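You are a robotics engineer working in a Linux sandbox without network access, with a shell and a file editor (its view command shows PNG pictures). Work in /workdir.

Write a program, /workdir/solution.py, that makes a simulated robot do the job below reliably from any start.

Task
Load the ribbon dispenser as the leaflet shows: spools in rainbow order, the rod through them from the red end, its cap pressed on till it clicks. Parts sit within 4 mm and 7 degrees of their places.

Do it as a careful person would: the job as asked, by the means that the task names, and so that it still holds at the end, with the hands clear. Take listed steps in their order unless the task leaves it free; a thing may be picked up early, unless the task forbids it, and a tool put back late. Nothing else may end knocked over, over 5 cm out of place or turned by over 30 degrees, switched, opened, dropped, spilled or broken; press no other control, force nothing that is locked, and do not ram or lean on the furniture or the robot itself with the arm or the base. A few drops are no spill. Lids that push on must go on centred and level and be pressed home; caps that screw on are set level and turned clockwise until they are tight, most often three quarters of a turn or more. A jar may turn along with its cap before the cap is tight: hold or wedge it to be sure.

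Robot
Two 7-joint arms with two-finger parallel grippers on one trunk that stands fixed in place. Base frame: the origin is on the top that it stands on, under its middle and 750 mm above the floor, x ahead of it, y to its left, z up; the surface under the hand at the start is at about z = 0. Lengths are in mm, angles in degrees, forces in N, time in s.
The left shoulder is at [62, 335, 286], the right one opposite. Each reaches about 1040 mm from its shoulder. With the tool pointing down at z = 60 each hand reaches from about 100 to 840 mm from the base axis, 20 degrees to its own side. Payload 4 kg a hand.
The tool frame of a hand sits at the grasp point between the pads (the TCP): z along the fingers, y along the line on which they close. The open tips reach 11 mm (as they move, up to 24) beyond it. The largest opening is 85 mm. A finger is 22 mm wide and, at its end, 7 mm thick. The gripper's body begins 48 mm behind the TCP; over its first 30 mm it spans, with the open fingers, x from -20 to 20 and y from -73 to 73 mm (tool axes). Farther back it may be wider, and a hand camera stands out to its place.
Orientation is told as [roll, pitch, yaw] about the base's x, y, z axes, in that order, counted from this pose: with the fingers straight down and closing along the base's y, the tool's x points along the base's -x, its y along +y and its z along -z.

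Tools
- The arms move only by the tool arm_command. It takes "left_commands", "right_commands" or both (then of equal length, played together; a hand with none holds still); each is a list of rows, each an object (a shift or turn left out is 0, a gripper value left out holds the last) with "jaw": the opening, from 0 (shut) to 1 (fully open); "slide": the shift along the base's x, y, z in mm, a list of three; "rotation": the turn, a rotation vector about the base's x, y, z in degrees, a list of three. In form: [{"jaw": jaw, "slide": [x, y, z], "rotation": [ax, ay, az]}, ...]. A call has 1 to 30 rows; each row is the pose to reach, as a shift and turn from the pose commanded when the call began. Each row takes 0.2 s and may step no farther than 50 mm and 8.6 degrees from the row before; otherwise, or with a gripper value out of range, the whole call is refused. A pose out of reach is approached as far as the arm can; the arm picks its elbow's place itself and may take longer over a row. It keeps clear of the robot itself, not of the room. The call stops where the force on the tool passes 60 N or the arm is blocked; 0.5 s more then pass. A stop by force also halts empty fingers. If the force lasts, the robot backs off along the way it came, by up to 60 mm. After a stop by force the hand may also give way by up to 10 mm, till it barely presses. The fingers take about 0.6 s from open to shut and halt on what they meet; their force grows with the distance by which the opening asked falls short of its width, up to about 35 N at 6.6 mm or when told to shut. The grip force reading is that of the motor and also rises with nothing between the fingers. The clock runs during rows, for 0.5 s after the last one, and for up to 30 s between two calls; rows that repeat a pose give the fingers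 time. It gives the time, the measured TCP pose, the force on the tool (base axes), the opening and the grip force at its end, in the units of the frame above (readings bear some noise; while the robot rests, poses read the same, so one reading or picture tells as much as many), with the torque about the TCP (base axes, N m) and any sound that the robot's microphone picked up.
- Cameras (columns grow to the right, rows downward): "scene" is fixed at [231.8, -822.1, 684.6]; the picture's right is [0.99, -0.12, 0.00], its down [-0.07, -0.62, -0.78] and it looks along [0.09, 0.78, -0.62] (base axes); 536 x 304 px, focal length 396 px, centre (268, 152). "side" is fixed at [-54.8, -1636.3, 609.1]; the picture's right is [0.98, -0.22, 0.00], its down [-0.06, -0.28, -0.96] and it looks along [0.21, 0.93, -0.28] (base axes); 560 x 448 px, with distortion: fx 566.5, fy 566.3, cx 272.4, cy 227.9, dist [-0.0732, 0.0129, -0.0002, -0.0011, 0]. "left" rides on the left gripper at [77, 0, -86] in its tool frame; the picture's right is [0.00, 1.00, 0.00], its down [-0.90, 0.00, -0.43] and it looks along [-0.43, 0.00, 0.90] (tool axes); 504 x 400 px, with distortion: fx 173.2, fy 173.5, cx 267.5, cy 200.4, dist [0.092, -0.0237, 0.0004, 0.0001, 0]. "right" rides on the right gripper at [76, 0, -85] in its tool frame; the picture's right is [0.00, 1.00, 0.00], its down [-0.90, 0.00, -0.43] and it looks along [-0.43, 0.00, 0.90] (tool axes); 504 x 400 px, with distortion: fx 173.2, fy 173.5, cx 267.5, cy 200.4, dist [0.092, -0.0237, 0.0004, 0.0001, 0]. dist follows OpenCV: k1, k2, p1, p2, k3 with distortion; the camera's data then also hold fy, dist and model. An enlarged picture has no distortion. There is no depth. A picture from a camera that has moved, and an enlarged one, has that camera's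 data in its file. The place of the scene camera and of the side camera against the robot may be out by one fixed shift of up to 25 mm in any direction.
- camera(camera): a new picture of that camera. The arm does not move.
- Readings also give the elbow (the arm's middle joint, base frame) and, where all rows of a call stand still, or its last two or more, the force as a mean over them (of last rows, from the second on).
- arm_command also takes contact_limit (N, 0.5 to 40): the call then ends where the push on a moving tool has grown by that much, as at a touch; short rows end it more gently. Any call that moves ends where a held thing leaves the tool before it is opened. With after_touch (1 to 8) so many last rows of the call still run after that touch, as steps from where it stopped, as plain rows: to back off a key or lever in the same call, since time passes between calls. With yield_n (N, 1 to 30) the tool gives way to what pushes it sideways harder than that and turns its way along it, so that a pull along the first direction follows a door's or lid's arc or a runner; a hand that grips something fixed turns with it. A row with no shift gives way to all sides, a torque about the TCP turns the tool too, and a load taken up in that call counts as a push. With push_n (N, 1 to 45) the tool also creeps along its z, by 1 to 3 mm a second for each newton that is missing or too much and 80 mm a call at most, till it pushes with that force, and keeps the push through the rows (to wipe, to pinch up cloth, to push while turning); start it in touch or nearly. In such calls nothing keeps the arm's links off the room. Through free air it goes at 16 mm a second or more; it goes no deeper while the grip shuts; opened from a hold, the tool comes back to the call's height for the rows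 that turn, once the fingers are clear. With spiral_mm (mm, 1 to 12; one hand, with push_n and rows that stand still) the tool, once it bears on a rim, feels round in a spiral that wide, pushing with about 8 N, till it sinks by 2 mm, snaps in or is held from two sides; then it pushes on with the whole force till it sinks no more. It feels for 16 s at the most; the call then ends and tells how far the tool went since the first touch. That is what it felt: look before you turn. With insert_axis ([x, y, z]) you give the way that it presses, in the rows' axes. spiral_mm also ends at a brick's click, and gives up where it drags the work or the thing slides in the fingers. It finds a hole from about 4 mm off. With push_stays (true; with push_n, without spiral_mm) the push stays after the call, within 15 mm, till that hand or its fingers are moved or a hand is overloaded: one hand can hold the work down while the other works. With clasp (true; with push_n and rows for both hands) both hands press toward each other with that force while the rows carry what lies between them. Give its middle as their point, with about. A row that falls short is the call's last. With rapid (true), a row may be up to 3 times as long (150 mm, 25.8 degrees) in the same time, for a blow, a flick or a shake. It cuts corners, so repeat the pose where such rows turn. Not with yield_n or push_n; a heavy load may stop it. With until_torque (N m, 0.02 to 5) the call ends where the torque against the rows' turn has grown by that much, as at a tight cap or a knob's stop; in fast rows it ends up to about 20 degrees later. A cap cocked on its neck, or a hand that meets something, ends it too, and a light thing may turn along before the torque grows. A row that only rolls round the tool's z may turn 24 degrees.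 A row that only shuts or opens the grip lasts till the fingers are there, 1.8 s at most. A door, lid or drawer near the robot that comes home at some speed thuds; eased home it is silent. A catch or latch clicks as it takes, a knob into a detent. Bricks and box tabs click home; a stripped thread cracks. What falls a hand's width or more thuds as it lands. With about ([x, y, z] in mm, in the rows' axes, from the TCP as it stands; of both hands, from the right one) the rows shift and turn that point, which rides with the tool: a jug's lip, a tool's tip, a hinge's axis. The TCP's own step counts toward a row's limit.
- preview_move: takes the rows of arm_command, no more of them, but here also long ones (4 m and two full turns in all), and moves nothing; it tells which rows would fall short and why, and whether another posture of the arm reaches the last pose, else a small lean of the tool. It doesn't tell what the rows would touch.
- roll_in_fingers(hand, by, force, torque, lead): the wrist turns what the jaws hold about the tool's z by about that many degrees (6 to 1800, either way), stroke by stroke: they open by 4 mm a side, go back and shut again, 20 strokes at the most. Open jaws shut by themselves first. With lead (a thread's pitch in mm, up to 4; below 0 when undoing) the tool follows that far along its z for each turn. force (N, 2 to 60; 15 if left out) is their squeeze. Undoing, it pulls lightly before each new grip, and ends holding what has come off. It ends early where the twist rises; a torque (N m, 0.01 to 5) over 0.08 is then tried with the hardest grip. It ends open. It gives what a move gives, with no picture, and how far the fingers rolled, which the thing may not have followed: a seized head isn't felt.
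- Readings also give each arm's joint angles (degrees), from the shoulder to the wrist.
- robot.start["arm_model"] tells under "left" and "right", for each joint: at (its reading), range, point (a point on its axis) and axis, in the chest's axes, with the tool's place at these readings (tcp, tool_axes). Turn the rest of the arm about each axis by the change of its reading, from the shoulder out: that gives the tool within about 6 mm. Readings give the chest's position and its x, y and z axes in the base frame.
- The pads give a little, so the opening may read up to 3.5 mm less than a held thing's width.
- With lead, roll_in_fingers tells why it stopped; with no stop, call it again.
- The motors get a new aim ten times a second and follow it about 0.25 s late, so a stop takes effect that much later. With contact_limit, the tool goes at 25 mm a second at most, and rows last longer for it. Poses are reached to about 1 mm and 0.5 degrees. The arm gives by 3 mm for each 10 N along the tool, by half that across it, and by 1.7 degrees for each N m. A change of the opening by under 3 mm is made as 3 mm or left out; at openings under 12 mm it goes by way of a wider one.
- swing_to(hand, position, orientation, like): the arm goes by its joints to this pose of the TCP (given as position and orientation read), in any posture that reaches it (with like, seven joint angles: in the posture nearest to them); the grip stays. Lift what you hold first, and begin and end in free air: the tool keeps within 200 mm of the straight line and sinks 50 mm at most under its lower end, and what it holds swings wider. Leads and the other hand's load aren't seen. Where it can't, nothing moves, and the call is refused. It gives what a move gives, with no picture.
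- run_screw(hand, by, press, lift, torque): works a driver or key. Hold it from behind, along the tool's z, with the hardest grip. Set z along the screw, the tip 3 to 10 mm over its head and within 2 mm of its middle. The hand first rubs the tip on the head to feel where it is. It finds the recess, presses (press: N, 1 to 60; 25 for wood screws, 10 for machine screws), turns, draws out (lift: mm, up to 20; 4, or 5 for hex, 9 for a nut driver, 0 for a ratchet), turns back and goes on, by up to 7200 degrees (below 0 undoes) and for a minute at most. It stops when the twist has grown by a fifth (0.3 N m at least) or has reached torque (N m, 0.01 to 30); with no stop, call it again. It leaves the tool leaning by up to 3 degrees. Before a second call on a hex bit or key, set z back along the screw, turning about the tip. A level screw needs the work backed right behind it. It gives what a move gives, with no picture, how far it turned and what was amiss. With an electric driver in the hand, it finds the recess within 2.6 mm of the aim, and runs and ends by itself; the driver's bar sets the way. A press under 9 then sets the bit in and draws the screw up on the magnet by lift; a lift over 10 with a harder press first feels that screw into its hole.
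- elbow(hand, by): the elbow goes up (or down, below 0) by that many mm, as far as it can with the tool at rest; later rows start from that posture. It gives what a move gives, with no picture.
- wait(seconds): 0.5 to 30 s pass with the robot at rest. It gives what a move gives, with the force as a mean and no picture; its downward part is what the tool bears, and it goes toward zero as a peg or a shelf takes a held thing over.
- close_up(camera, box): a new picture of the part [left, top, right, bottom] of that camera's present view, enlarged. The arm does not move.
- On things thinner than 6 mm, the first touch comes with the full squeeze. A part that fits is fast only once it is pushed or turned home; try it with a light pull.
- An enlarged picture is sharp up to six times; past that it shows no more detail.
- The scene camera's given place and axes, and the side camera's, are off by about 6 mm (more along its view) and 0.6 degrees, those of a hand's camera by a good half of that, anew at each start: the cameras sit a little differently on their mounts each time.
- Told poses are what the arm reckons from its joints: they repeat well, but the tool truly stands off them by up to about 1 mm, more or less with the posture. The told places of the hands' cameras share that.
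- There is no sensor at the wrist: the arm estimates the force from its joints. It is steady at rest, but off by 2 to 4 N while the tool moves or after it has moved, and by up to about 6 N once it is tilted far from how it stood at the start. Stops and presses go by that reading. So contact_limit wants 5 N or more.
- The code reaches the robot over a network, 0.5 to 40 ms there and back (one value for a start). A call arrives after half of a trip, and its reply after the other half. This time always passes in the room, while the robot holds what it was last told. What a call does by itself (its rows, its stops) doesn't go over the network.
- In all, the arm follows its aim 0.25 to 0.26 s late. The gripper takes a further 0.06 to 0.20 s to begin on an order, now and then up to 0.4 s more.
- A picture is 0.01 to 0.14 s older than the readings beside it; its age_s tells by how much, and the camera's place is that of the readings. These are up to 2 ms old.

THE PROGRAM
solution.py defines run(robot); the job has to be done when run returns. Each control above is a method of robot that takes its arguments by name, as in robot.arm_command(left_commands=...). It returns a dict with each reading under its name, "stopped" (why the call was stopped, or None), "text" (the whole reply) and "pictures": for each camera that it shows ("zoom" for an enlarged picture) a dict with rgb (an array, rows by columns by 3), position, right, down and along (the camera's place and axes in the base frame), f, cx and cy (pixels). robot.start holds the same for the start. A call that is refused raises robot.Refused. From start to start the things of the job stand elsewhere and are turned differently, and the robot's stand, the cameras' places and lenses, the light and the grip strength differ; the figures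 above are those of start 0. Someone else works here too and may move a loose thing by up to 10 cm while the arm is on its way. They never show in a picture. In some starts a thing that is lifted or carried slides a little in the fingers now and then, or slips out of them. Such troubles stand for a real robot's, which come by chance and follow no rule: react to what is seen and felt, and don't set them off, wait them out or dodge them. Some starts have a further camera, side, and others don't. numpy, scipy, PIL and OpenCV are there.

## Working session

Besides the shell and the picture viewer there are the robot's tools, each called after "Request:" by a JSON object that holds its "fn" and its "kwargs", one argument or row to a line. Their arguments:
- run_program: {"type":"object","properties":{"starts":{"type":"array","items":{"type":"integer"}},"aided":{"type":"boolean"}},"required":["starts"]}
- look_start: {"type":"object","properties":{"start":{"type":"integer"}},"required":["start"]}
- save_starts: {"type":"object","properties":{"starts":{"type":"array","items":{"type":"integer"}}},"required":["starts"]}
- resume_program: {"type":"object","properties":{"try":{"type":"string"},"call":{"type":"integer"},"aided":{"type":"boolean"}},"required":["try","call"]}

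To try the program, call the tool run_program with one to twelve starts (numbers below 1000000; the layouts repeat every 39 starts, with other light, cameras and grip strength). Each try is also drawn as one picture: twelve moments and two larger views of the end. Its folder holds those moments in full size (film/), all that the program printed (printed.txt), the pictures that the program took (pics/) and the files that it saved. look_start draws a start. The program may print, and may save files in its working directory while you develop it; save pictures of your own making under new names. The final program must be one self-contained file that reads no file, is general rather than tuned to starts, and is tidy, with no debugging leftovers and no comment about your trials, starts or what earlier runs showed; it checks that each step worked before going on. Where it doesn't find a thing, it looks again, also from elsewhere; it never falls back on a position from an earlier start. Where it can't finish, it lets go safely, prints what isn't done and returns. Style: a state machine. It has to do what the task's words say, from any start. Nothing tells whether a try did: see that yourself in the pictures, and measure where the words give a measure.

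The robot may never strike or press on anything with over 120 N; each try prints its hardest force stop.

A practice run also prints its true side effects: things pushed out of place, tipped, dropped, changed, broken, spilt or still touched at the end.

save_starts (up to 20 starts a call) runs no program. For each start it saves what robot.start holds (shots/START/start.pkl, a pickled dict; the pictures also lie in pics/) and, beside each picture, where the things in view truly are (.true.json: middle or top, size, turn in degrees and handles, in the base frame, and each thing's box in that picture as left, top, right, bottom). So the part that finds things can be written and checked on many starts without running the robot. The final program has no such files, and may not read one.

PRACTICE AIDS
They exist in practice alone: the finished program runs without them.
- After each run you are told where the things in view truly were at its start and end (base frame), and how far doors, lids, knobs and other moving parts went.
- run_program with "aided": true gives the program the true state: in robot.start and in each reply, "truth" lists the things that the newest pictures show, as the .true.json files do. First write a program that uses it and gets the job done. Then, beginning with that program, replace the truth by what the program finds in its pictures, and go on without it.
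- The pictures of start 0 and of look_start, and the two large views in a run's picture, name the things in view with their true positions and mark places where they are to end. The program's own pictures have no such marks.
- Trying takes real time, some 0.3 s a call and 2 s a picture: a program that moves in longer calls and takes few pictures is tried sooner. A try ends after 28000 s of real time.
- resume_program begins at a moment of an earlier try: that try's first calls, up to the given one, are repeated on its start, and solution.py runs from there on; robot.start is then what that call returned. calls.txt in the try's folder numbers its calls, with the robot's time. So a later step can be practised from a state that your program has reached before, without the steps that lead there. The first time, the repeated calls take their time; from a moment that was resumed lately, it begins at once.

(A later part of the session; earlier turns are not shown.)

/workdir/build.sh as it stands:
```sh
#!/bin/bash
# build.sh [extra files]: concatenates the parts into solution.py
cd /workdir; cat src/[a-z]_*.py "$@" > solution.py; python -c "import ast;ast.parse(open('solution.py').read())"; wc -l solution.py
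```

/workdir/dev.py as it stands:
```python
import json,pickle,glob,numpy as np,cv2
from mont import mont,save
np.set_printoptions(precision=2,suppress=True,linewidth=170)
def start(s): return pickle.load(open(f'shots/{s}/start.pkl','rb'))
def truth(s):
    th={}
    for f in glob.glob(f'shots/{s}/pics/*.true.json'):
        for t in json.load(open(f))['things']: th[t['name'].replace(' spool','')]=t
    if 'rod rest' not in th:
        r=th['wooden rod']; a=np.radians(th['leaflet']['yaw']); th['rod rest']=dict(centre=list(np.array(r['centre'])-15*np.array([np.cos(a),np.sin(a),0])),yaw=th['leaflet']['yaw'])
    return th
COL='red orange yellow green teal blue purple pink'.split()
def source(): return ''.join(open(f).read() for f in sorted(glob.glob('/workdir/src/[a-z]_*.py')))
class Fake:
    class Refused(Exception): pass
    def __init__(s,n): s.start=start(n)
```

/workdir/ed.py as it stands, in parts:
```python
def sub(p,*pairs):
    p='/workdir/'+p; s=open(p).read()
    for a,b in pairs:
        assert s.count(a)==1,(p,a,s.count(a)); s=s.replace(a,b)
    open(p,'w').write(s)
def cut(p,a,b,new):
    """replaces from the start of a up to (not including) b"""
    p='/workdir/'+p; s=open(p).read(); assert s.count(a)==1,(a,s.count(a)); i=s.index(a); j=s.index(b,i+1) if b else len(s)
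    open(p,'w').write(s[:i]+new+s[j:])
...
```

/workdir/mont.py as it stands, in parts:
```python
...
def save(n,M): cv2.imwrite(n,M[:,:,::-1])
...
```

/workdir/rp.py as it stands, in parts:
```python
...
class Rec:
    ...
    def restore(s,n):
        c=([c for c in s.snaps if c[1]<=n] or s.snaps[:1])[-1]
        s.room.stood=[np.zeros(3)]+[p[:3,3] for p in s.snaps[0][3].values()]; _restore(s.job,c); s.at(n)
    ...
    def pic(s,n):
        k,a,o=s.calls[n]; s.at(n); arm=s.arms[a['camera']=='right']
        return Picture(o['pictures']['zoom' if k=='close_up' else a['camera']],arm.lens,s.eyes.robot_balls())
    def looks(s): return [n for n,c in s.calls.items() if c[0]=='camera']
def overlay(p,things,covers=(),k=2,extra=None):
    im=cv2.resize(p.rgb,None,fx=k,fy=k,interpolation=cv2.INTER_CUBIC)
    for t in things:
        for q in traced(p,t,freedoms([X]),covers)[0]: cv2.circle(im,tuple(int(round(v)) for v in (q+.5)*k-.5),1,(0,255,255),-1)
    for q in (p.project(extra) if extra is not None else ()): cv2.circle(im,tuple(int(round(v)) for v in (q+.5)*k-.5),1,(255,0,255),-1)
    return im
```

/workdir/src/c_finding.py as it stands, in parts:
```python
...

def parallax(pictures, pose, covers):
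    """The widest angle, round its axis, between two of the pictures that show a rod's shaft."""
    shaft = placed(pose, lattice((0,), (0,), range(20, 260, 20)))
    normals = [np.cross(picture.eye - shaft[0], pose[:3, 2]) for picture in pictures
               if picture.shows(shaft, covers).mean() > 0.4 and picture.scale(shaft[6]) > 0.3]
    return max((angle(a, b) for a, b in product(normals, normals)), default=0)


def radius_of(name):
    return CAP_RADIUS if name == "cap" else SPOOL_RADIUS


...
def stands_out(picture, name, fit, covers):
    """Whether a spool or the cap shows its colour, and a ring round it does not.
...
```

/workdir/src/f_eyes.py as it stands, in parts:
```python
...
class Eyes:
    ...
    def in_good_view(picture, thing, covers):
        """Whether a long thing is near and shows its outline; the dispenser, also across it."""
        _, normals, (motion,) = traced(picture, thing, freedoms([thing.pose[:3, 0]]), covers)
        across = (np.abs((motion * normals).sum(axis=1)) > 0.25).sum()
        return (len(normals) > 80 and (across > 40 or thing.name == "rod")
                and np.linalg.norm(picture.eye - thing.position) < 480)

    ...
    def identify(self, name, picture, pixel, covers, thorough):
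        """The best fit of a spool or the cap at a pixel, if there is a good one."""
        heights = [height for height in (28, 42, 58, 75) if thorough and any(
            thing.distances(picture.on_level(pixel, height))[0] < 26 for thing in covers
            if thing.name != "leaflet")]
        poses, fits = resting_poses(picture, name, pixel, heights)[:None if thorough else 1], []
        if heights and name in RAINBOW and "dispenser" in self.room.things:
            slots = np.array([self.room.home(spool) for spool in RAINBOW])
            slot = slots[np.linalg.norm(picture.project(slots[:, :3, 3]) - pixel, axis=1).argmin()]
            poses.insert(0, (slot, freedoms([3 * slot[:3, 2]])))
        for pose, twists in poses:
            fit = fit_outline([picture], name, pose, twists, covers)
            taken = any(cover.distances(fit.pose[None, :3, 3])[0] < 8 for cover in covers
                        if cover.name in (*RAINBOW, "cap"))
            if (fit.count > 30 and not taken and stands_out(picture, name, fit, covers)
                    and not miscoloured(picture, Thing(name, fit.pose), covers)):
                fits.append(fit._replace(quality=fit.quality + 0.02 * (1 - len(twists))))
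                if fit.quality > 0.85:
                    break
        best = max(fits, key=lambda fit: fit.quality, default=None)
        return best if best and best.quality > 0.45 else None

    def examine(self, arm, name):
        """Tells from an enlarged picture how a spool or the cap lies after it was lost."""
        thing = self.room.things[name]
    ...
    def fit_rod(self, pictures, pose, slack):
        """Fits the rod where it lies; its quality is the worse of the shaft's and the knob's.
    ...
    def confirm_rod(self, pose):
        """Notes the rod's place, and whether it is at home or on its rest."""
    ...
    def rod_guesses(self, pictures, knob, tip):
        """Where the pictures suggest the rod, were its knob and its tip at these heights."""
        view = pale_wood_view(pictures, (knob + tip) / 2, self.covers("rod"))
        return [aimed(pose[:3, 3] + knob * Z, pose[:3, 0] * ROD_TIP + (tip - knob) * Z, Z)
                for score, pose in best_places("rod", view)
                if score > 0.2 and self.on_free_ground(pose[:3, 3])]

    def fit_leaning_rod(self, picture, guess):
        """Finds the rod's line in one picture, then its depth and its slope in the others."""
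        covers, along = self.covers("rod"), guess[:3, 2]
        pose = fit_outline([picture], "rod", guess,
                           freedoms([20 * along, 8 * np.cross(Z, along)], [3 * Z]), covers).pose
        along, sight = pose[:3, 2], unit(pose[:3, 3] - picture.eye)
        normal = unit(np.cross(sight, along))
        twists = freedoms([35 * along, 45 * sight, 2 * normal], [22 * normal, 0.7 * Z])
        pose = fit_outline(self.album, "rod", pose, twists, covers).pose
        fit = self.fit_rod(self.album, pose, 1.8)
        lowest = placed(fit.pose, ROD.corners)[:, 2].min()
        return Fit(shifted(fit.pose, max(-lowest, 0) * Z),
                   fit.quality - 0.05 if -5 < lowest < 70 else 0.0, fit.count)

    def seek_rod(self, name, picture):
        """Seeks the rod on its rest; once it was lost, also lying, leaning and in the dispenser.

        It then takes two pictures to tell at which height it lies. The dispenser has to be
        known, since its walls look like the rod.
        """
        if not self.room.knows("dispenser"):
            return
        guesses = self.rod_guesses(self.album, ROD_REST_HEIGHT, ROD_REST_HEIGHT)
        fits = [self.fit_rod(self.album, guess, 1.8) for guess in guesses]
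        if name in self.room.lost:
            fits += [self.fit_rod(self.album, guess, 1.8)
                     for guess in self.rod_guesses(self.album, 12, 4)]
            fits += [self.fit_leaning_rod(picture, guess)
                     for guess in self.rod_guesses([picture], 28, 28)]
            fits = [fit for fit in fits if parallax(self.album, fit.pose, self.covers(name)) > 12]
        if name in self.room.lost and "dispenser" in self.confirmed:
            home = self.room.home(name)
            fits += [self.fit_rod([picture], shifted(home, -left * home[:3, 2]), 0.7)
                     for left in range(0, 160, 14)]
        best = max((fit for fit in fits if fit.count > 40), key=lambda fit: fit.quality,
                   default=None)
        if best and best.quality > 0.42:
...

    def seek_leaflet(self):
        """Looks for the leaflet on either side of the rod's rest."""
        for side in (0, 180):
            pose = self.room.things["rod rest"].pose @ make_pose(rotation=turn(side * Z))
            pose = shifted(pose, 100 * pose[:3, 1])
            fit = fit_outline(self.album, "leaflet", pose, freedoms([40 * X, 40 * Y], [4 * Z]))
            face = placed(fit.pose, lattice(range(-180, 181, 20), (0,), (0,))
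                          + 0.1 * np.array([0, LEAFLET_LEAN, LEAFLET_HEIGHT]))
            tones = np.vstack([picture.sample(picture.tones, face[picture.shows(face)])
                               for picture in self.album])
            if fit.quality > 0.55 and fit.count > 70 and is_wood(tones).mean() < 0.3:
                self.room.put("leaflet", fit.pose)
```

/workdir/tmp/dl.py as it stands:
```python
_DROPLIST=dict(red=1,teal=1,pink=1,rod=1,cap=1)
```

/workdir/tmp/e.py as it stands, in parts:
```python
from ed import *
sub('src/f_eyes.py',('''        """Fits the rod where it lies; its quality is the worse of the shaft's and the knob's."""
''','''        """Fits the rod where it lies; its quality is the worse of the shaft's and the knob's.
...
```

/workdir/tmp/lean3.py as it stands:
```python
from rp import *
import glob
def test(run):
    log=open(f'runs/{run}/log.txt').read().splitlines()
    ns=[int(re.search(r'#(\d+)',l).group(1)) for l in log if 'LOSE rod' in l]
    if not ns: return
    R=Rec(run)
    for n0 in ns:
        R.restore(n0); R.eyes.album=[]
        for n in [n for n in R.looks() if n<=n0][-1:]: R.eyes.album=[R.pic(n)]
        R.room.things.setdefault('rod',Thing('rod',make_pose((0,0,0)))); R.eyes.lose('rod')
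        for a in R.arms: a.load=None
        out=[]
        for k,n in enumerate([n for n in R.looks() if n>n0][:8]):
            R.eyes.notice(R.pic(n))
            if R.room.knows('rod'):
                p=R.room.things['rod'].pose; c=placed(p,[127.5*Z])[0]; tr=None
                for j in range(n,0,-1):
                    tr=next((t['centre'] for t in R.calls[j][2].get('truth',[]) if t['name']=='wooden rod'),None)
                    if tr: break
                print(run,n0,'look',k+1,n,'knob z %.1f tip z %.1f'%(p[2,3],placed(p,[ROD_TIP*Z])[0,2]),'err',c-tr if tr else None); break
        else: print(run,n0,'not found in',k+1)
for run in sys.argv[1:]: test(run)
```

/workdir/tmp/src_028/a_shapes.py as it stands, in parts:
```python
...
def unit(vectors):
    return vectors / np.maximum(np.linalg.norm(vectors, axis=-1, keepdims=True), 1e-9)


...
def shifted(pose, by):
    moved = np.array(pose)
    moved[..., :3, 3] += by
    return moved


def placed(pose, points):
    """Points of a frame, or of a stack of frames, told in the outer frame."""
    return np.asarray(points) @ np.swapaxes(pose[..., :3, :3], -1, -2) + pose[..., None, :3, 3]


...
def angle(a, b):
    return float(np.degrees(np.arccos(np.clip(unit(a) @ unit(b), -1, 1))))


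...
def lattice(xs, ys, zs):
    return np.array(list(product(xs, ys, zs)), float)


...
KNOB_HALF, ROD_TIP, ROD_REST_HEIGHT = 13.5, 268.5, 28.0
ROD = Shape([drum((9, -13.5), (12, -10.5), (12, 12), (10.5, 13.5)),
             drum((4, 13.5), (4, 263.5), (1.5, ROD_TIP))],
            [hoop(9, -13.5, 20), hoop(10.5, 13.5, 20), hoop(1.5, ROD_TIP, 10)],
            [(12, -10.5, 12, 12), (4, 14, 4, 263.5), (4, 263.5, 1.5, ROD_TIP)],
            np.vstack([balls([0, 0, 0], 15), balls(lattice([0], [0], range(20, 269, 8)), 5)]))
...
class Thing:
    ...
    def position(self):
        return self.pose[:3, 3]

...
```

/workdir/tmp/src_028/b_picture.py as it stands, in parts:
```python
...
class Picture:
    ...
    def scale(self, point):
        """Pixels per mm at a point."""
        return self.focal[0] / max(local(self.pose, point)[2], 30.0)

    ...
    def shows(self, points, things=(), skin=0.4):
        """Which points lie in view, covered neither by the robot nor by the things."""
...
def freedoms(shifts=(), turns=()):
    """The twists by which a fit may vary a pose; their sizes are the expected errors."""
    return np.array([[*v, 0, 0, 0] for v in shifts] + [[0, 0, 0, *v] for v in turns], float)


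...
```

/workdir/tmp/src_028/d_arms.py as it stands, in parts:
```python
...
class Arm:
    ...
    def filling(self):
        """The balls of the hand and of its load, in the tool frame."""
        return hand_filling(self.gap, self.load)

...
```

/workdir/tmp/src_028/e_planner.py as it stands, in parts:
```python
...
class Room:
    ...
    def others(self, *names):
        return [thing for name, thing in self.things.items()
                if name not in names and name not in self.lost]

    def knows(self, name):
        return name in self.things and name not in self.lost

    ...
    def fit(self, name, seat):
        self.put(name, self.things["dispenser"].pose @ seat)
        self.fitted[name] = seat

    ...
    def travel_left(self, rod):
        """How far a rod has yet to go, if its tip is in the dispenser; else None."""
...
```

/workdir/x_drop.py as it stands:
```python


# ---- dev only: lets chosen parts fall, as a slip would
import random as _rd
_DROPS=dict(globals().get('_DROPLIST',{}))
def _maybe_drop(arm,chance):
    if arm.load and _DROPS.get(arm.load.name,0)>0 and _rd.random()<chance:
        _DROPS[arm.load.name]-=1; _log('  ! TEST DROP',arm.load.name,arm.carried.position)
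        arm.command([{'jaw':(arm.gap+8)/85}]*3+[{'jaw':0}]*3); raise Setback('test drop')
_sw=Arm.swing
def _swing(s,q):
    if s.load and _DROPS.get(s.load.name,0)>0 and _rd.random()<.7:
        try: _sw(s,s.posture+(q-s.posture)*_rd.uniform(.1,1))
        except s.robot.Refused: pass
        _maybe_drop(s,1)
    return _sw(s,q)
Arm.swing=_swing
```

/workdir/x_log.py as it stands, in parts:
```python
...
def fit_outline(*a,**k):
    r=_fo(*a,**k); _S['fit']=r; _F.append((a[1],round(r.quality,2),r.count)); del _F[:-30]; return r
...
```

```bash
cd /workdir && cat > tmp/e1.py <<'E'
from ed import *
cut('src/f_eyes.py','    def fit_leaning_rod(self, picture, guess):','    def seek_leaflet(self):','''    def fit_leaning_rod(self, picture, guess):
        """Finds the rod's line in one picture, then its depth and its slope in the others."""
        covers, along = self.covers("rod"), guess[:3, 2]
        pose = fit_outline([picture], "rod", guess,
                           freedoms([20 * along, 8 * np.cross(Z, along)], [3 * Z]), covers).pose
        along, sight = pose[:3, 2], unit(pose[:3, 3] - picture.eye)
        normal = unit(np.cross(sight, along))
        twists = freedoms([35 * along, 45 * sight, 2 * normal], [22 * normal, 0.7 * Z])
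        pose = fit_outline(self.album, "rod", pose, twists, covers).pose
        lowest = placed(pose, ROD.corners)[:, 2].min()
        return self.fit_rod(self.album, shifted(pose, (lowest.clip(0, 70) - lowest) * Z), 1.8)

    def seek_rod(self, name, picture):
        """Seeks the rod on its rest; once it was lost, also lying, threaded or leaning.

        It then takes two pictures to tell at which height it lies. The dispenser has to be
        known, since its walls look like the rod.
        """
        if not self.room.knows("dispenser"):
            return
        lost, home = name in self.room.lost, self.room.home(name)
        fits = [self.fit_rod(self.album, guess, 1.8)
                for heights in ((ROD_REST_HEIGHT,) * 2, (12, 4))[:1 + lost]
                for guess in self.rod_guesses(self.album, *heights)]
        if lost and "dispenser" in self.confirmed:
            fits += [self.fit_rod([picture], shifted(home, -left * home[:3, 2]), 0.7)
                     for left in range(0, 160, 14)]
        best = best_fit(fits, 0.42, 40)
        if lost and not best:
            best = best_fit([self.fit_leaning_rod(picture, guess)
                             for guess in self.rod_guesses([picture], 28, 28)], 0.45, 40)
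        if best and (not lost or self.room.travel_left(Thing(name, best.pose)) is not None
                     or parallax(self.album, best.pose, self.covers(name)) > 15):
            self.confirm_rod(best.pose)

''')
cut('src/c_finding.py','def parallax(','def radius_of(','''def best_fit(fits, quality, count):
    """The best fit, if it is of more than this quality and has more than so many points."""
    return max((fit for fit in fits if fit.quality > quality and fit.count > count),
               key=lambda fit: fit.quality, default=None)


def parallax(pictures, pose, covers):
    """The widest angle between two of the lines along which the pictures show a rod."""
    shaft = placed(pose, lattice((0,), (0,), range(0, 261, 20)))
    lines = [picture.eye - shaft[4] for picture in pictures
             if picture.shows(shaft, covers).mean() > 0.4 and picture.scale(shaft[4]) > 0.3]
    return max((angle(a, b) for a, b in product(lines, lines)), default=0)


''')
sub('src/f_eyes.py',('''            if (fit.count > 30 and not taken and stands_out(picture, name, fit, covers)
''','''            if (fit.count > 30 and not taken and stands_out(picture, name, fit, covers)
'''),('''        best = max(fits, key=lambda fit: fit.quality, default=None)
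        return best if best and best.quality > 0.45 else None
''','''        return best_fit(fits, 0.45, 30)
'''),('''        best = max(fits, key=lambda fit: fit.quality, default=None)
        if best and best.quality > (0.3 if self.room.fitted else 0.42) and best.count > 150 and any(
                self.in_good_view(picture, Thing(name, best.pose), covers)
                for picture in self.album):
''','''        best = best_fit(fits, 0.3 if self.room.fitted else 0.42, 0)
        if best and best.count > 150 and any(
                self.in_good_view(picture, Thing(name, best.pose), covers)
                for picture in self.album):
'''))
E
./py tmp/e1.py; ./build.sh devtools.py x_log.py; echo 011_start23 014_start34 015_start13 015_start4 018_start33 018_start34 018_start35 020_start61 020_start65 029_start330 029_start331 029_start332 029_start333 029_start334 029_start335 | xargs -n 1 -P 2 ./py tmp/lean3.py 2>&1 | cut -c1-150 | sort | head -50
```

```text
2701 solution.py
011_start23 221 look 2 227 knob z 39.4 tip z 39.4 err [-1.4  0.3  0.4]
014_start34 282 look 6 301 knob z 39.4 tip z 39.4 err [0.3 0.5 0.4]
014_start34 315 look 3 324 knob z 39.4 tip z 39.4 err [1.  1.1 0.4]
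014_start34 330 look 3 339 knob z 39.4 tip z 39.4 err [1.9 1.4 0.4]
014_start34 345 look 3 354 knob z 39.4 tip z 39.4 err [1.3 1.2 0.4]
014_start34 360 look 3 370 knob z 39.4 tip z 39.4 err [0.1 2.6 0.4]
014_start34 376 look 3 385 knob z 39.4 tip z 39.4 err [0.6 1.  0.4]
014_start34 391 look 3 400 knob z 39.4 tip z 39.4 err [1.4 0.9 0.4]
015_start13 55 look 3 74 knob z 28.0 tip z 28.0 err [-0.4  1.8  0. ]
015_start13 63 look 3 81 knob z 28.0 tip z 28.0 err [-0.8  1.7  0. ]
015_start4 105 look 1 114 knob z 28.0 tip z 28.0 err [-0.8  0.8  0. ]
015_start4 114 look 3 131 knob z 28.0 tip z 28.0 err [-0.8  0.8  0. ]
018_start33 63 not found in 8
018_start34 134 look 7 158 knob z 28.0 tip z 28.0 err [-0.4  0.6  0. ]
018_start35 9 look 1 11 knob z 28.0 tip z 28.0 err [0.1 0.3 0. ]
020_start61 247 look 1 250 knob z 12.5 tip z 4.5 err [-58.5 -92.6   0.7]
020_start61 254 look 1 258 knob z 12.0 tip z 4.0 err [-0.4  1.9  0.2]
020_start61 254 look 1 258 knob z 12.0 tip z 4.0 err [-0.4  1.9  0.2]
020_start65 295 look 6 310 knob z 12.7 tip z 4.7 err [  2.6  -0.  -19.1]
029_start330 236 look 6 250 knob z 11.8 tip z 3.8 err [0.4 0.1 0. ]
029_start331 300 look 2 305 knob z 15.0 tip z 6.6 err [0.3 0.6 3. ]
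029_start331 305 look 1 307 knob z 12.0 tip z 4.0 err [-0.   0.2  0.2]
029_start331 305 look 1 307 knob z 12.0 tip z 4.0 err [-0.   0.2  0.2]
029_start332 275 look 2 280 knob z 12.1 tip z 4.1 err [0.5 1.  0.3]
029_start332 280 look 1 283 knob z 12.1 tip z 4.1 err [0.9 1.  0.3]
029_start332 280 look 1 283 knob z 12.1 tip z 4.1 err [0.9 1.  0.3]
029_start333 229 look 2 239 knob z 17.0 tip z 85.9 err [ 0.8 -1.8  2.7]
029_start334 269 look 6 288 knob z 13.6 tip z 46.3 err [ 0.3 -0.7  0.1]
029_start334 333 look 1 339 knob z 14.3 tip z 48.1 err [-0.   1.4  1.4]
029_start335 235 not found in 8
```

```bash
cd /workdir && echo "_DROPLIST=dict(rod=3)" > tmp/dl.py; ./build.sh devtools.py x_log.py tmp/dl.py x_drop.py
```

```text
2719 solution.py
```

Request:
{"fn": "run_program", "kwargs": {
  "starts": [333,340,341,342,343,344,345,346],
  "aided": true
}}

```text
start 333: the program ran to its end; ended at 751 s after 378 calls; force stops 0; side effects: none; picture: runs/030_start333/film.png
truly, at the start (base frame, mm): ribbon dispenser middle [462.0, 163.0, 29.0], turned 48.0 degrees; red spool middle [268.0, 88.0, 11.0], turned -49.0 degrees; orange spool middle [754.0, 82.0, 11.0], turned -100.0 degrees; yellow spool middle [385.0, 254.0, 11.0], turned -62.0 degrees; green spool middle [718.0, 204.0, 11.0], turned -151.0 degrees; teal spool middle [842.0, 287.0, 11.0], turned 90.0 degrees; blue spool middle [119.0, 189.0, 11.0], turned 6.0 degrees; purple spool middle [861.0, 43.0, 11.0], turned 165.0 degrees; pink spool middle [109.0, 10.0, 11.0], turned 137.0 degrees; wooden rod middle [552.0, -6.0, 28.0], turned 99.0 degrees; end cap middle [230.0, -68.0, 13.0], turned 92.0 degrees; leaflet middle [584.0, -201.0, 133.0], turned -171.0 degrees; rod rest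 middle [567.0, -3.0, 15.0], turned -171.0 degrees
truly, at the end (base frame, mm): ribbon dispenser middle [458.0, 162.0, 29.0], turned 47.0 degrees; red spool middle [393.0, 92.0, 39.0], turned -43.0 degrees; orange spool middle [412.0, 112.0, 39.0], turned -43.0 degrees; yellow spool middle [431.0, 133.0, 39.0], turned 137.0 degrees; green spool middle [449.0, 152.0, 39.0], turned 137.0 degrees; teal spool middle [468.0, 172.0, 40.0], turned 137.0 degrees; blue spool middle [486.0, 192.0, 39.0], turned -43.0 degrees; purple spool middle [505.0, 213.0, 40.0], turned 137.0 degrees; pink spool middle [525.0, 233.0, 39.0], turned 137.0 degrees; wooden rod middle [455.0, 158.0, 39.0], turned -43.0 degrees; end cap middle [550.0, 260.0, 39.0], turned -43.0 degrees; rod rest middle [567.0, -3.0, 15.0], turned -171.0 degrees; leaflet middle [584.0, -201.0, 133.0], turned -171.0 degrees
aim (rod): test drop
fetch (rod): no arm has a free way there
set_down (rod): test drop
aim (rod): test drop
Done: the spools are in rainbow order, the rod is through them and its cap is on.
t=751 calls=373 wall=849
peak MB 362 (-1, -1) (-1, -1) (-1, -1)

start 340: the program ran to its end; ended at 434 s after 244 calls; force stops 0; side effects: none; picture: runs/030_start340/film.png
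truly, at the start (base frame, mm): ribbon dispenser middle [250.0, -73.0, 29.0], turned 124.0 degrees; red spool middle [374.0, -284.0, 11.0], turned 130.0 degrees; orange spool middle [309.0, 213.0, 11.0], turned -159.0 degrees; yellow spool middle [151.0, -263.0, 11.0], turned -10.0 degrees; green spool middle [241.0, 123.0, 11.0], turned 8.0 degrees; teal spool middle [451.0, 356.0, 11.0], turned 27.0 degrees; blue spool middle [238.0, -217.0, 11.0], turned -156.0 degrees; purple spool middle [110.0, 201.0, 11.0], turned 84.0 degrees; pink spool middle [586.0, -285.0, 11.0], turned 117.0 degrees; wooden rod middle [435.0, -18.0, 28.0], turned -162.0 degrees; end cap middle [415.0, -212.0, 13.0], turned -88.0 degrees; leaflet middle [624.0, 43.0, 133.0], turned -72.0 degrees; rod rest middle [430.0, -4.0, 15.0], turned -72.0 degrees; flameless candle middle [501.0, -639.0, 32.0], turned -79.0 degrees; candle cup middle [402.0, -658.0, 9.0], turned -79.0 degrees; corner post middle [456.0, -749.0, 80.0], turned 11.0 degrees
truly, at the end (base frame, mm): ribbon dispenser middle [325.0, -151.0, 29.0], turned 93.0 degrees; red spool middle [331.0, -247.0, 39.0], turned -177.0 degrees; orange spool middle [329.0, -220.0, 39.0], turned -177.0 degrees; yellow spool middle [328.0, -193.0, 39.0], turned -177.0 degrees; green spool middle [326.0, -165.0, 39.0], turned 3.0 degrees; teal spool middle [325.0, -137.0, 39.0], turned 3.0 degrees; blue spool middle [323.0, -110.0, 39.0], turned -177.0 degrees; purple spool middle [322.0, -83.0, 39.0], turned 3.0 degrees; pink spool middle [320.0, -55.0, 39.0], turned 3.0 degrees; wooden rod middle [508.0, -147.0, 8.0], turned 176.0 degrees; end cap middle [415.0, -212.0, 13.0], turned -88.0 degrees; flameless candle middle [501.0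, -639.0, 32.0], turned -79.0 degrees; corner post middle [456.0, -749.0, 80.0], turned 11.0 degrees; candle cup middle [402.0, -658.0, 9.0], turned -79.0 degrees; burner cap middle [287.0, 828.0, 185.0], turned -79.0 degrees; corner post middle [409.0, -820.0, 80.0], turned -79.0 degrees
aim (rod): test drop
fetch (rod): no arm has a free way there
fetch (rod): no arm has a free way there
fetch (rod): no arm has a free way there
fetch (rod): no arm has a free way there
fetch (rod): no arm has a free way there
fetch (rod): no arm has a free way there
fetch (rod): no arm has a free way there
fetch (rod): no arm has a free way there
fetch (rod): no arm has a free way there
Not done: rod, cap
t=434 calls=241 wall=571
peak MB 352 (-1, -1) (-1, -1) (-1, -1)

start 341: the program ran to its end; ended at 739 s after 381 calls; force stops 0; side effects: none; picture: runs/030_start341/film.png
truly, at the start (base frame, mm): ribbon dispenser middle [334.0, -157.0, 29.0], turned -78.0 degrees; red spool middle [541.0, -350.0, 11.0], turned -59.0 degrees; orange spool middle [474.0, 231.0, 11.0], turned -23.0 degrees; yellow spool middle [277.0, -334.0, 11.0], turned -66.0 degrees; green spool middle [154.0, 25.0, 11.0], turned 164.0 degrees; teal spool middle [147.0, 196.0, 11.0], turned 6.0 degrees; blue spool middle [442.0, -329.0, 11.0], turned -10.0 degrees; purple spool middle [327.0, 136.0, 11.0], turned -20.0 degrees; pink spool middle [385.0, -551.0, 11.0], turned 41.0 degrees; wooden rod middle [447.0, -133.0, 28.0], turned -168.0 degrees; end cap middle [381.0, -452.0, 13.0], turned 95.0 degrees; leaflet middle [641.0, -92.0, 133.0], turned -78.0 degrees; rod rest middle [443.0, -118.0, 15.0], turned -78.0 degrees; flameless candle middle [501.0, -780.0, 32.0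], turned -79.0 degrees
truly, at the end (base frame, mm): ribbon dispenser middle [335.0, -156.0, 29.0], turned -79.0 degrees; red spool middle [316.0, -62.0, 39.0], turned -169.0 degrees; orange spool middle [322.0, -89.0, 39.0], turned -169.0 degrees; yellow spool middle [327.0, -116.0, 39.0], turned -169.0 degrees; green spool middle [333.0, -142.0, 39.0], turned 11.0 degrees; teal spool middle [338.0, -170.0, 40.0], turned -169.0 degrees; blue spool middle [344.0, -196.0, 39.0], turned -169.0 degrees; purple spool middle [349.0, -223.0, 40.0], turned -169.0 degrees; pink spool middle [355.0, -250.0, 39.0], turned -169.0 degrees; wooden rod middle [335.0, -151.0, 39.0], turned 11.0 degrees; end cap middle [362.0, -287.0, 39.0], turned -169.0 degrees; rod rest middle [443.0, -119.0, 15.0], turned -78.0 degrees; leaflet middle [641.0, -92.0, 133.0], turned -78.0 degrees; burner cap middle [287.0, 686.0, 185.0], turned -79.0 degrees
seat (pink): stopped (right hand): the held thing left the tool; the commanded pose is now the measured one
aim (rod): test drop
aim (rod): test drop
aim (rod): test drop
Done: the spools are in rainbow order, the rod is through them and its cap is on.
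t=739 calls=375 wall=846
peak MB 377 (-1, -1) (-1, -1) (-1, -1)

start 342: the program ran to its end; ended at 700 s after 358 calls; force stops 0; side effects: none; picture: runs/030_start342/film.png
truly, at the start (base frame, mm): ribbon dispenser middle [325.0, -83.0, 29.0], turned -74.0 degrees; red spool middle [199.0, -205.0, 11.0], turned -58.0 degrees; orange spool middle [117.0, 234.0, 11.0], turned 73.0 degrees; yellow spool middle [360.0, -435.0, 11.0], turned 125.0 degrees; green spool middle [176.0, 50.0, 11.0], turned -45.0 degrees; teal spool middle [234.0, 173.0, 11.0], turned -115.0 degrees; blue spool middle [279.0, -249.0, 11.0], turned 158.0 degrees; purple spool middle [332.0, 288.0, 11.0], turned -4.0 degrees; pink spool middle [458.0, -330.0, 11.0], turned 43.0 degrees; wooden rod middle [437.0, -52.0, 28.0], turned -164.0 degrees; end cap middle [378.0, -301.0, 13.0], turned -20.0 degrees; rod rest middle [432.0, -38.0, 15.0], turned -74.0 degrees; leaflet middle [627.0, 1.0, 133.0], turned -74.0 degrees; flameless candle middle [501.0, -709.0, 32.0], turned -79.0 degrees
truly, at the end (base frame, mm): ribbon dispenser middle [324.0, -81.0, 29.0], turned -74.0 degrees; red spool middle [297.0, 11.0, 39.0], turned 16.0 degrees; orange spool middle [305.0, -16.0, 39.0], turned 16.0 degrees; yellow spool middle [313.0, -42.0, 39.0], turned -164.0 degrees; green spool middle [320.0, -68.0, 39.0], turned -164.0 degrees; teal spool middle [328.0, -95.0, 39.0], turned 16.0 degrees; blue spool middle [336.0, -121.0, 39.0], turned 16.0 degrees; purple spool middle [343.0, -147.0, 39.0], turned -164.0 degrees; pink spool middle [351.0, -174.0, 39.0], turned 16.0 degrees; wooden rod middle [322.0, -76.0, 39.0], turned -164.0 degrees; end cap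 middle [361.0, -210.0, 39.0], turned -164.0 degrees; rod rest middle [432.0, -38.0, 15.0], turned -75.0 degrees; leaflet middle [627.0, 1.0, 133.0], turned -74.0 degrees
aim (rod): test drop
aim (rod): test drop
aim (rod): test drop
Done: the spools are in rainbow order, the rod is through them and its cap is on.
t=700 calls=353 wall=766
peak MB 364 (-1, -1) (-1, -1) (-1, -1)

start 343: the program ran to its end; ended at 614 s after 326 calls; force stops 0; side effects: none; picture: runs/030_start343/film.png
truly, at the start (base frame, mm): ribbon dispenser middle [312.0, -156.0, 29.0], turned -79.0 degrees; red spool middle [365.0, -567.0, 11.0], turned 118.0 degrees; orange spool middle [444.0, 137.0, 11.0], turned 88.0 degrees; yellow spool middle [252.0, -530.0, 11.0], turned -131.0 degrees; green spool middle [196.0, 1.0, 11.0], turned 62.0 degrees; teal spool middle [242.0, 89.0, 11.0], turned 42.0 degrees; blue spool middle [252.0, -315.0, 11.0], turned 129.0 degrees; purple spool middle [237.0, 207.0, 11.0], turned 135.0 degrees; pink spool middle [411.0, -410.0, 11.0], turned -97.0 degrees; wooden rod middle [425.0, -134.0, 28.0], turned -169.0 degrees; end cap middle [92.0, -177.0, 13.0], turned -22.0 degrees; leaflet middle [620.0, -97.0, 133.0], turned -79.0 degrees; rod rest middle [422.0, -119.0, 15.0], turned -79.0 degrees
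truly, at the end (base frame, mm): ribbon dispenser middle [312.0, -156.0, 29.0], turned -79.0 degrees; red spool middle [294.0, -62.0, 39.0], turned -169.0 degrees; orange spool middle [299.0, -89.0, 39.0], turned -169.0 degrees; yellow spool middle [304.0, -116.0, 39.0], turned -169.0 degrees; green spool middle [309.0, -143.0, 40.0], turned 11.0 degrees; teal spool middle [314.0, -170.0, 39.0], turned -169.0 degrees; blue spool middle [320.0, -197.0, 40.0], turned 11.0 degrees; purple spool middle [325.0, -225.0, 40.0], turned 11.0 degrees; pink spool middle [330.0, -251.0, 40.0], turned 11.0 degrees; wooden rod middle [310.0, -151.0, 39.0], turned 11.0 degrees; end cap middle [337.0, -288.0, 39.0], turned 11.0 degrees; rod rest middle [422.0, -119.0, 15.0], turned -79.0 degrees; leaflet middle [620.0, -97.0, 133.0], turned -79.0 degrees; burner cap middle [287.0, 686.0, 185.0], turned -79.0 degrees
aim (rod): test drop
aim (rod): test drop
aim (rod): test drop
Done: the spools are in rainbow order, the rod is through them and its cap is on.
t=614 calls=324 wall=703
peak MB 359 (-1, -1) (-1, -1) (-1, -1)

start 344: the program ran to its end; ended at 457 s after 272 calls; force stops 0; side effects: none; picture: runs/030_start344/film.png
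truly, at the start (base frame, mm): ribbon dispenser middle [330.0, -141.0, 29.0], turned -79.0 degrees; red spool middle [265.0, -420.0, 11.0], turned -51.0 degrees; orange spool middle [342.0, 211.0, 11.0], turned 160.0 degrees; yellow spool middle [398.0, -561.0, 11.0], turned 16.0 degrees; green spool middle [326.0, 91.0, 11.0], turned 43.0 degrees; teal spool middle [408.0, 116.0, 11.0], turned 142.0 degrees; blue spool middle [205.0, -254.0, 11.0], turned -170.0 degrees; purple spool middle [211.0, 163.0, 11.0], turned -78.0 degrees; pink spool middle [525.0, -341.0, 11.0], turned 141.0 degrees; wooden rod middle [444.0, -119.0, 28.0], turned -169.0 degrees; end cap middle [437.0, -401.0, 13.0], turned -96.0 degrees; rod rest middle [440.0, -104.0, 15.0], turned -79.0 degrees; leaflet middle [638.0, -81.0, 133.0], turned -79.0 degrees
truly, at the end (base frame, mm): ribbon dispenser middle [332.0, -141.0, 29.0], turned -79.0 degrees; red spool middle [314.0, -47.0, 39.0], turned 11.0 degrees; orange spool middle [319.0, -74.0, 40.0], turned -169.0 degrees; yellow spool middle [324.0, -101.0, 39.0], turned 11.0 degrees; green spool middle [329.0, -128.0, 40.0], turned 11.0 degrees; teal spool middle [334.0, -155.0, 39.0], turned 11.0 degrees; blue spool middle [339.0, -182.0, 39.0], turned -169.0 degrees; purple spool middle [344.0, -208.0, 39.0], turned 11.0 degrees; pink spool middle [349.0, -235.0, 39.0], turned -169.0 degrees; wooden rod middle [331.0, -136.0, 39.0], turned -169.0 degrees; end cap middle [357.0, -273.0, 39.0], turned 11.0 degrees; rod rest middle [441.0, -104.0, 15.0], turned -79.0 degrees; leaflet middle [638.0, -81.0, 133.0], turned -79.0 degrees; burner cap middle [287.0, 686.0, 185.0], turned -79.0 degrees
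Done: the spools are in rainbow order, the rod is through them and its cap is on.
t=457 calls=266 wall=535
peak MB 290 (-1, -1) (-1, -1) (-1, -1)

start 345: the program ran to its end; ended at 516 s after 298 calls; force stops 0; side effects: none; picture: runs/030_start345/film.png
truly, at the start (base frame, mm): ribbon dispenser middle [504.0, 105.0, 29.0], turned -166.0 degrees; red spool middle [102.0, 120.0, 11.0], turned -152.0 degrees; orange spool middle [736.0, 372.0, 11.0], turned 10.0 degrees; yellow spool middle [127.0, -43.0, 11.0], turned 139.0 degrees; green spool middle [613.0, 286.0, 11.0], turned -154.0 degrees; teal spool middle [710.0, 100.0, 11.0], turned -157.0 degrees; blue spool middle [203.0, 324.0, 11.0], turned 60.0 degrees; purple spool middle [799.0, 148.0, 11.0], turned 137.0 degrees; pink spool middle [278.0, 109.0, 11.0], turned 137.0 degrees; wooden rod middle [531.0, -8.0, 28.0], turned 104.0 degrees; end cap middle [303.0, 41.0, 13.0], turned 132.0 degrees; leaflet middle [579.0, -200.0, 133.0], turned -166.0 degrees; rod rest middle [546.0, -4.0, 15.0], turned -166.0 degrees
truly, at the end (base frame, mm): ribbon dispenser middle [451.0, 150.0, 29.0], turned -121.0 degrees; red spool middle [500.0, 233.0, 39.0], turned -31.0 degrees; orange spool middle [486.0, 209.0, 39.0], turned 149.0 degrees; yellow spool middle [472.0, 186.0, 39.0], turned 149.0 degrees; green spool middle [458.0, 162.0, 39.0], turned 149.0 degrees; teal spool middle [443.0, 138.0, 39.0], turned 149.0 degrees; blue spool middle [429.0, 114.0, 39.0], turned 149.0 degrees; purple spool middle [415.0, 90.0, 39.0], turned -31.0 degrees; pink spool middle [400.0, 67.0, 39.0], turned -31.0 degrees; wooden rod middle [454.0, 154.0, 39.0], turned 149.0 degrees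; end cap middle [381.0, 35.0, 39.0], turned -31.0 degrees; rod rest middle [546.0, -4.0, 15.0], turned -166.0 degrees; leaflet middle [579.0, -200.0, 133.0], turned -166.0 degrees
seat (blue): stopped (right hand): the held thing left the tool; the commanded pose is now the measured one
Done: the spools are in rainbow order, the rod is through them and its cap is on.
t=516 calls=292 wall=603
peak MB 324 (-1, -1) (-1, -1) (-1, -1)

start 346: the program ran to its end; ended at 528 s after 292 calls; force stops 0; side effects: none; picture: runs/030_start346/film.png
truly, at the start (base frame, mm): ribbon dispenser middle [187.0, -188.0, 29.0], turned -135.0 degrees; red spool middle [408.0, -327.0, 11.0], turned -5.0 degrees; orange spool middle [199.0, -22.0, 11.0], turned 79.0 degrees; yellow spool middle [507.0, -405.0, 11.0], turned 127.0 degrees; green spool middle [340.0, 175.0, 11.0], turned 64.0 degrees; teal spool middle [313.0, 311.0, 11.0], turned -38.0 degrees; blue spool middle [225.0, -285.0, 11.0], turned -107.0 degrees; purple spool middle [218.0, 182.0, 11.0], turned 56.0 degrees; pink spool middle [315.0, -223.0, 11.0], turned 139.0 degrees; wooden rod middle [432.0, -93.0, 28.0], turned -171.0 degrees; end cap middle [209.0, -391.0, 13.0], turned -28.0 degrees; flameless candle middle [501.0, -709.0, 32.0], turned -79.0 degrees; leaflet middle [627.0, -60.0, 133.0], turned -81.0 degrees; candle cup middle [403.0, -729.0, 9.0], turned -79.0 degrees; corner post middle [456.0, -820.0, 80.0], turned 11.0 degrees; corner post middle [397.0, -831.0, 80.0], turned -79.0 degrees
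truly, at the end (base frame, mm): ribbon dispenser middle [250.0, -126.0, 29.0], turned -105.0 degrees; red spool middle [275.0, -33.0, 39.0], turned -15.0 degrees; orange spool middle [268.0, -60.0, 39.0], turned -15.0 degrees; yellow spool middle [260.0, -86.0, 39.0], turned -15.0 degrees; green spool middle [253.0, -113.0, 39.0], turned -15.0 degrees; teal spool middle [246.0, -140.0, 40.0], turned -15.0 degrees; blue spool middle [239.0, -166.0, 39.0], turned 165.0 degrees; purple spool middle [231.0, -193.0, 39.0], turned -15.0 degrees; pink spool middle [224.0, -219.0, 39.0], turned 165.0 degrees; wooden rod middle [414.0, 13.0, 27.0], turned -140.0 degrees; end cap middle [209.0, -391.0, 13.0], turned -28.0 degrees; flameless candle middle [501.0, -709.0, 32.0], turned -79.0 degrees; candle cup middle [403.0, -729.0, 9.0], turned -79.0 degrees; corner post middle [456.0, -820.0, 80.0], turned 11.0 degrees; corner post middle [397.0, -831.0, 80.0], turned -79.0 degrees
aim (rod): test drop
aim (rod): test drop
fetch (rod): no arm has a free way there
fetch (rod): no arm has a free way there
fetch (rod): no arm has a free way there
fetch (rod): no arm has a free way there
fetch (rod): no arm has a free way there
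fetch (rod): no arm has a free way there
fetch (rod): no arm has a free way there
Not done: rod, cap
t=525 calls=289 wall=618
peak MB 371 (-1, -1) (-1, -1) (-1, -1)
```

```bash
cd /workdir && ls runs/030_start340/film | head -20; for r in 340 346; do grep -E "look|LOSE|TEST|STATE (give|study|rel)|SETBACK" runs/030_start$r/log.txt | sed -n '/TEST DROP rod/,$p' | cut -c1-110 | head -24; done; cat > tmp/v2.py <<'E'
from rp import *
from PIL import Image
ims=[]
for run in ('030_start340','030_start346'):
    R=Rec(run); L=R.looks(); R.restore(L[-1]); rod=R.room.things['rod']; print(run,rod.position,placed(rod.pose,[ROD_TIP*Z])[0],R.room.things.get('leaflet') and R.room.things['leaflet'].position)
    sc=[]
    for n in L[-25:]:
        p=R.pic(n); sc.append((p.shows(placed(rod.pose,ROD.filling[:,:3])).mean()*p.scale(rod.position)*p.shows(rod.position[None])[0],n))
    row=[overlay(R.pic(n),[rod],k=1) for _,n in sorted(sc)[-2:]]; print(sorted(sc)[-2:]); ims.append(np.hstack(row))
Image.fromarray(np.vstack(ims)).save('tmp/v.png')
E
./py tmp/v2.py
```

```text
00_0s.png
01_31s.png
02_50s.png
03_74s.png
04_97s.png
05_122s.png
06_154s.png
07_187s.png
08_237s.png
09_297s.png
10_353s.png
11_434s.png
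 319.3 #180   ! TEST DROP rod [488.  -23.4 130.3]
 322.3 #181 SETBACK test drop
 322.3 #181   LOSE rod [('knob', 0.68, 43), ('rod', 0.85, 161), ('knob', 0.67, 43)]
 328.3 #184   look cap:1.0 dis:1.6 rod:28.9 | lost [] votes 5.1 leaf
 328.3 #184 SETBACK no arm has a free way there
 334.8 #186   look cap:3.3 | lost [] votes 5.1 leaf
 334.8 #187   look cap:2.7 | lost [] votes 5.1 leaf
 334.8 #187 SETBACK no arm has a free way there
 334.8 #188   look cap:2.2 | lost [] votes 5.1 leaf
 334.8 #189   look cap:2.8 | lost [] votes 5.1 leaf
 334.8 #189 SETBACK no arm has a free way there
 334.8 #190   look cap:2.3 | lost [] votes 5.1 leaf
 334.8 #191   look cap:3.0 | lost [] votes 5.1 leaf
 334.8 #191 SETBACK no arm has a free way there
 334.8 #192   look cap:2.4 | lost [] votes 5.1 leaf
 334.8 #193   look cap:2.8 | lost [] votes 5.1 leaf
 334.8 #193 STATE relocate rod
 354.6 #197   look dis:1.4 | lost [] votes 5.1 leaf
 368.4 #208   look cap:1.5 dis:0.8 rod:28.7 | lost [] votes 5.1 leaf
 376.6 #212   look cap:1.6 dis:2.2 | lost [] votes 6.1 leaf
 376.6 #212 SETBACK no arm has a free way there
 382.1 #214   look cap:2.3 | lost [] votes 6.1 leaf
 382.1 #215   look cap:3.0 | lost [] votes 6.1 leaf
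 382.1 #215 SETBACK no arm has a free way there
 397.3 #225   ! TEST DROP rod [385.8  53.  111.3]
 399.7 #226 SETBACK test drop
 399.7 #226   LOSE rod [('knob', 0.65, 49), ('rod', 0.78, 135), ('knob', 0.65, 49)]
 405.5 #229   look dis:0.8 rod:28.2 | lost [] votes 5.0 leaf
 417.9 #233   look dis:0.5 rod:25.1 | lost [] votes 5.2 leaf
 421.6 #236   look dis:0.3 rod:24.8 | lost [] votes 5.2 leaf
 430.1 #241   ! TEST DROP rod [399.5 144.1 160.6]
 432.2 #242 SETBACK test drop
 432.2 #242   LOSE rod [('knob', 0.62, 45), ('rod', 0.87, 163), ('knob', 0.62, 45)]
 435.8 #244   look dis:0.4 | lost ['rod'] votes 5.4 leaf
 445.6 #247   look dis:1.0 | lost ['rod'] votes 5.4 leaf
 453.1 #249   look  | lost ['rod'] votes 5.4 leaf
 464.0 #252   look dis:1.8 | lost ['rod'] votes 5.8 leaf
 471.5 #254   look dis:0.6 | lost ['rod'] votes 6.2 leaf
 482.8 #257   look rod:250.0 | lost [] votes 6.2 leaf
 482.8 #257 SETBACK no arm has a free way there
 482.8 #258   look  | lost [] votes 6.2 leaf
 482.8 #259   look cap:1.4 | lost [] votes 6.2 leaf
 482.8 #259 SETBACK no arm has a free way there
 482.8 #260   look  | lost [] votes 6.2 leaf
 482.8 #261   look cap:1.4 | lost [] votes 6.2 leaf
 482.8 #261 SETBACK no arm has a free way there
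 482.8 #262   look  | lost [] votes 6.2 leaf
 482.8 #263   look cap:1.2 | lost [] votes 6.2 leaf
030_start340 [490.5 -20.5  11.7] [ 533.7 -285.4    3.7] [531.2  15.5   0. ]
[(np.float64(0.6417915898194864), 225), (np.float64(0.6431519366609586), 208)]
030_start346 [ 452.9 -125.3   11.7] [422.8 141.4   3.7] [534.8 -74.5   0. ]
[(np.float64(0.582981061264169), 252), (np.float64(0.6877911070140317), 254)]
```

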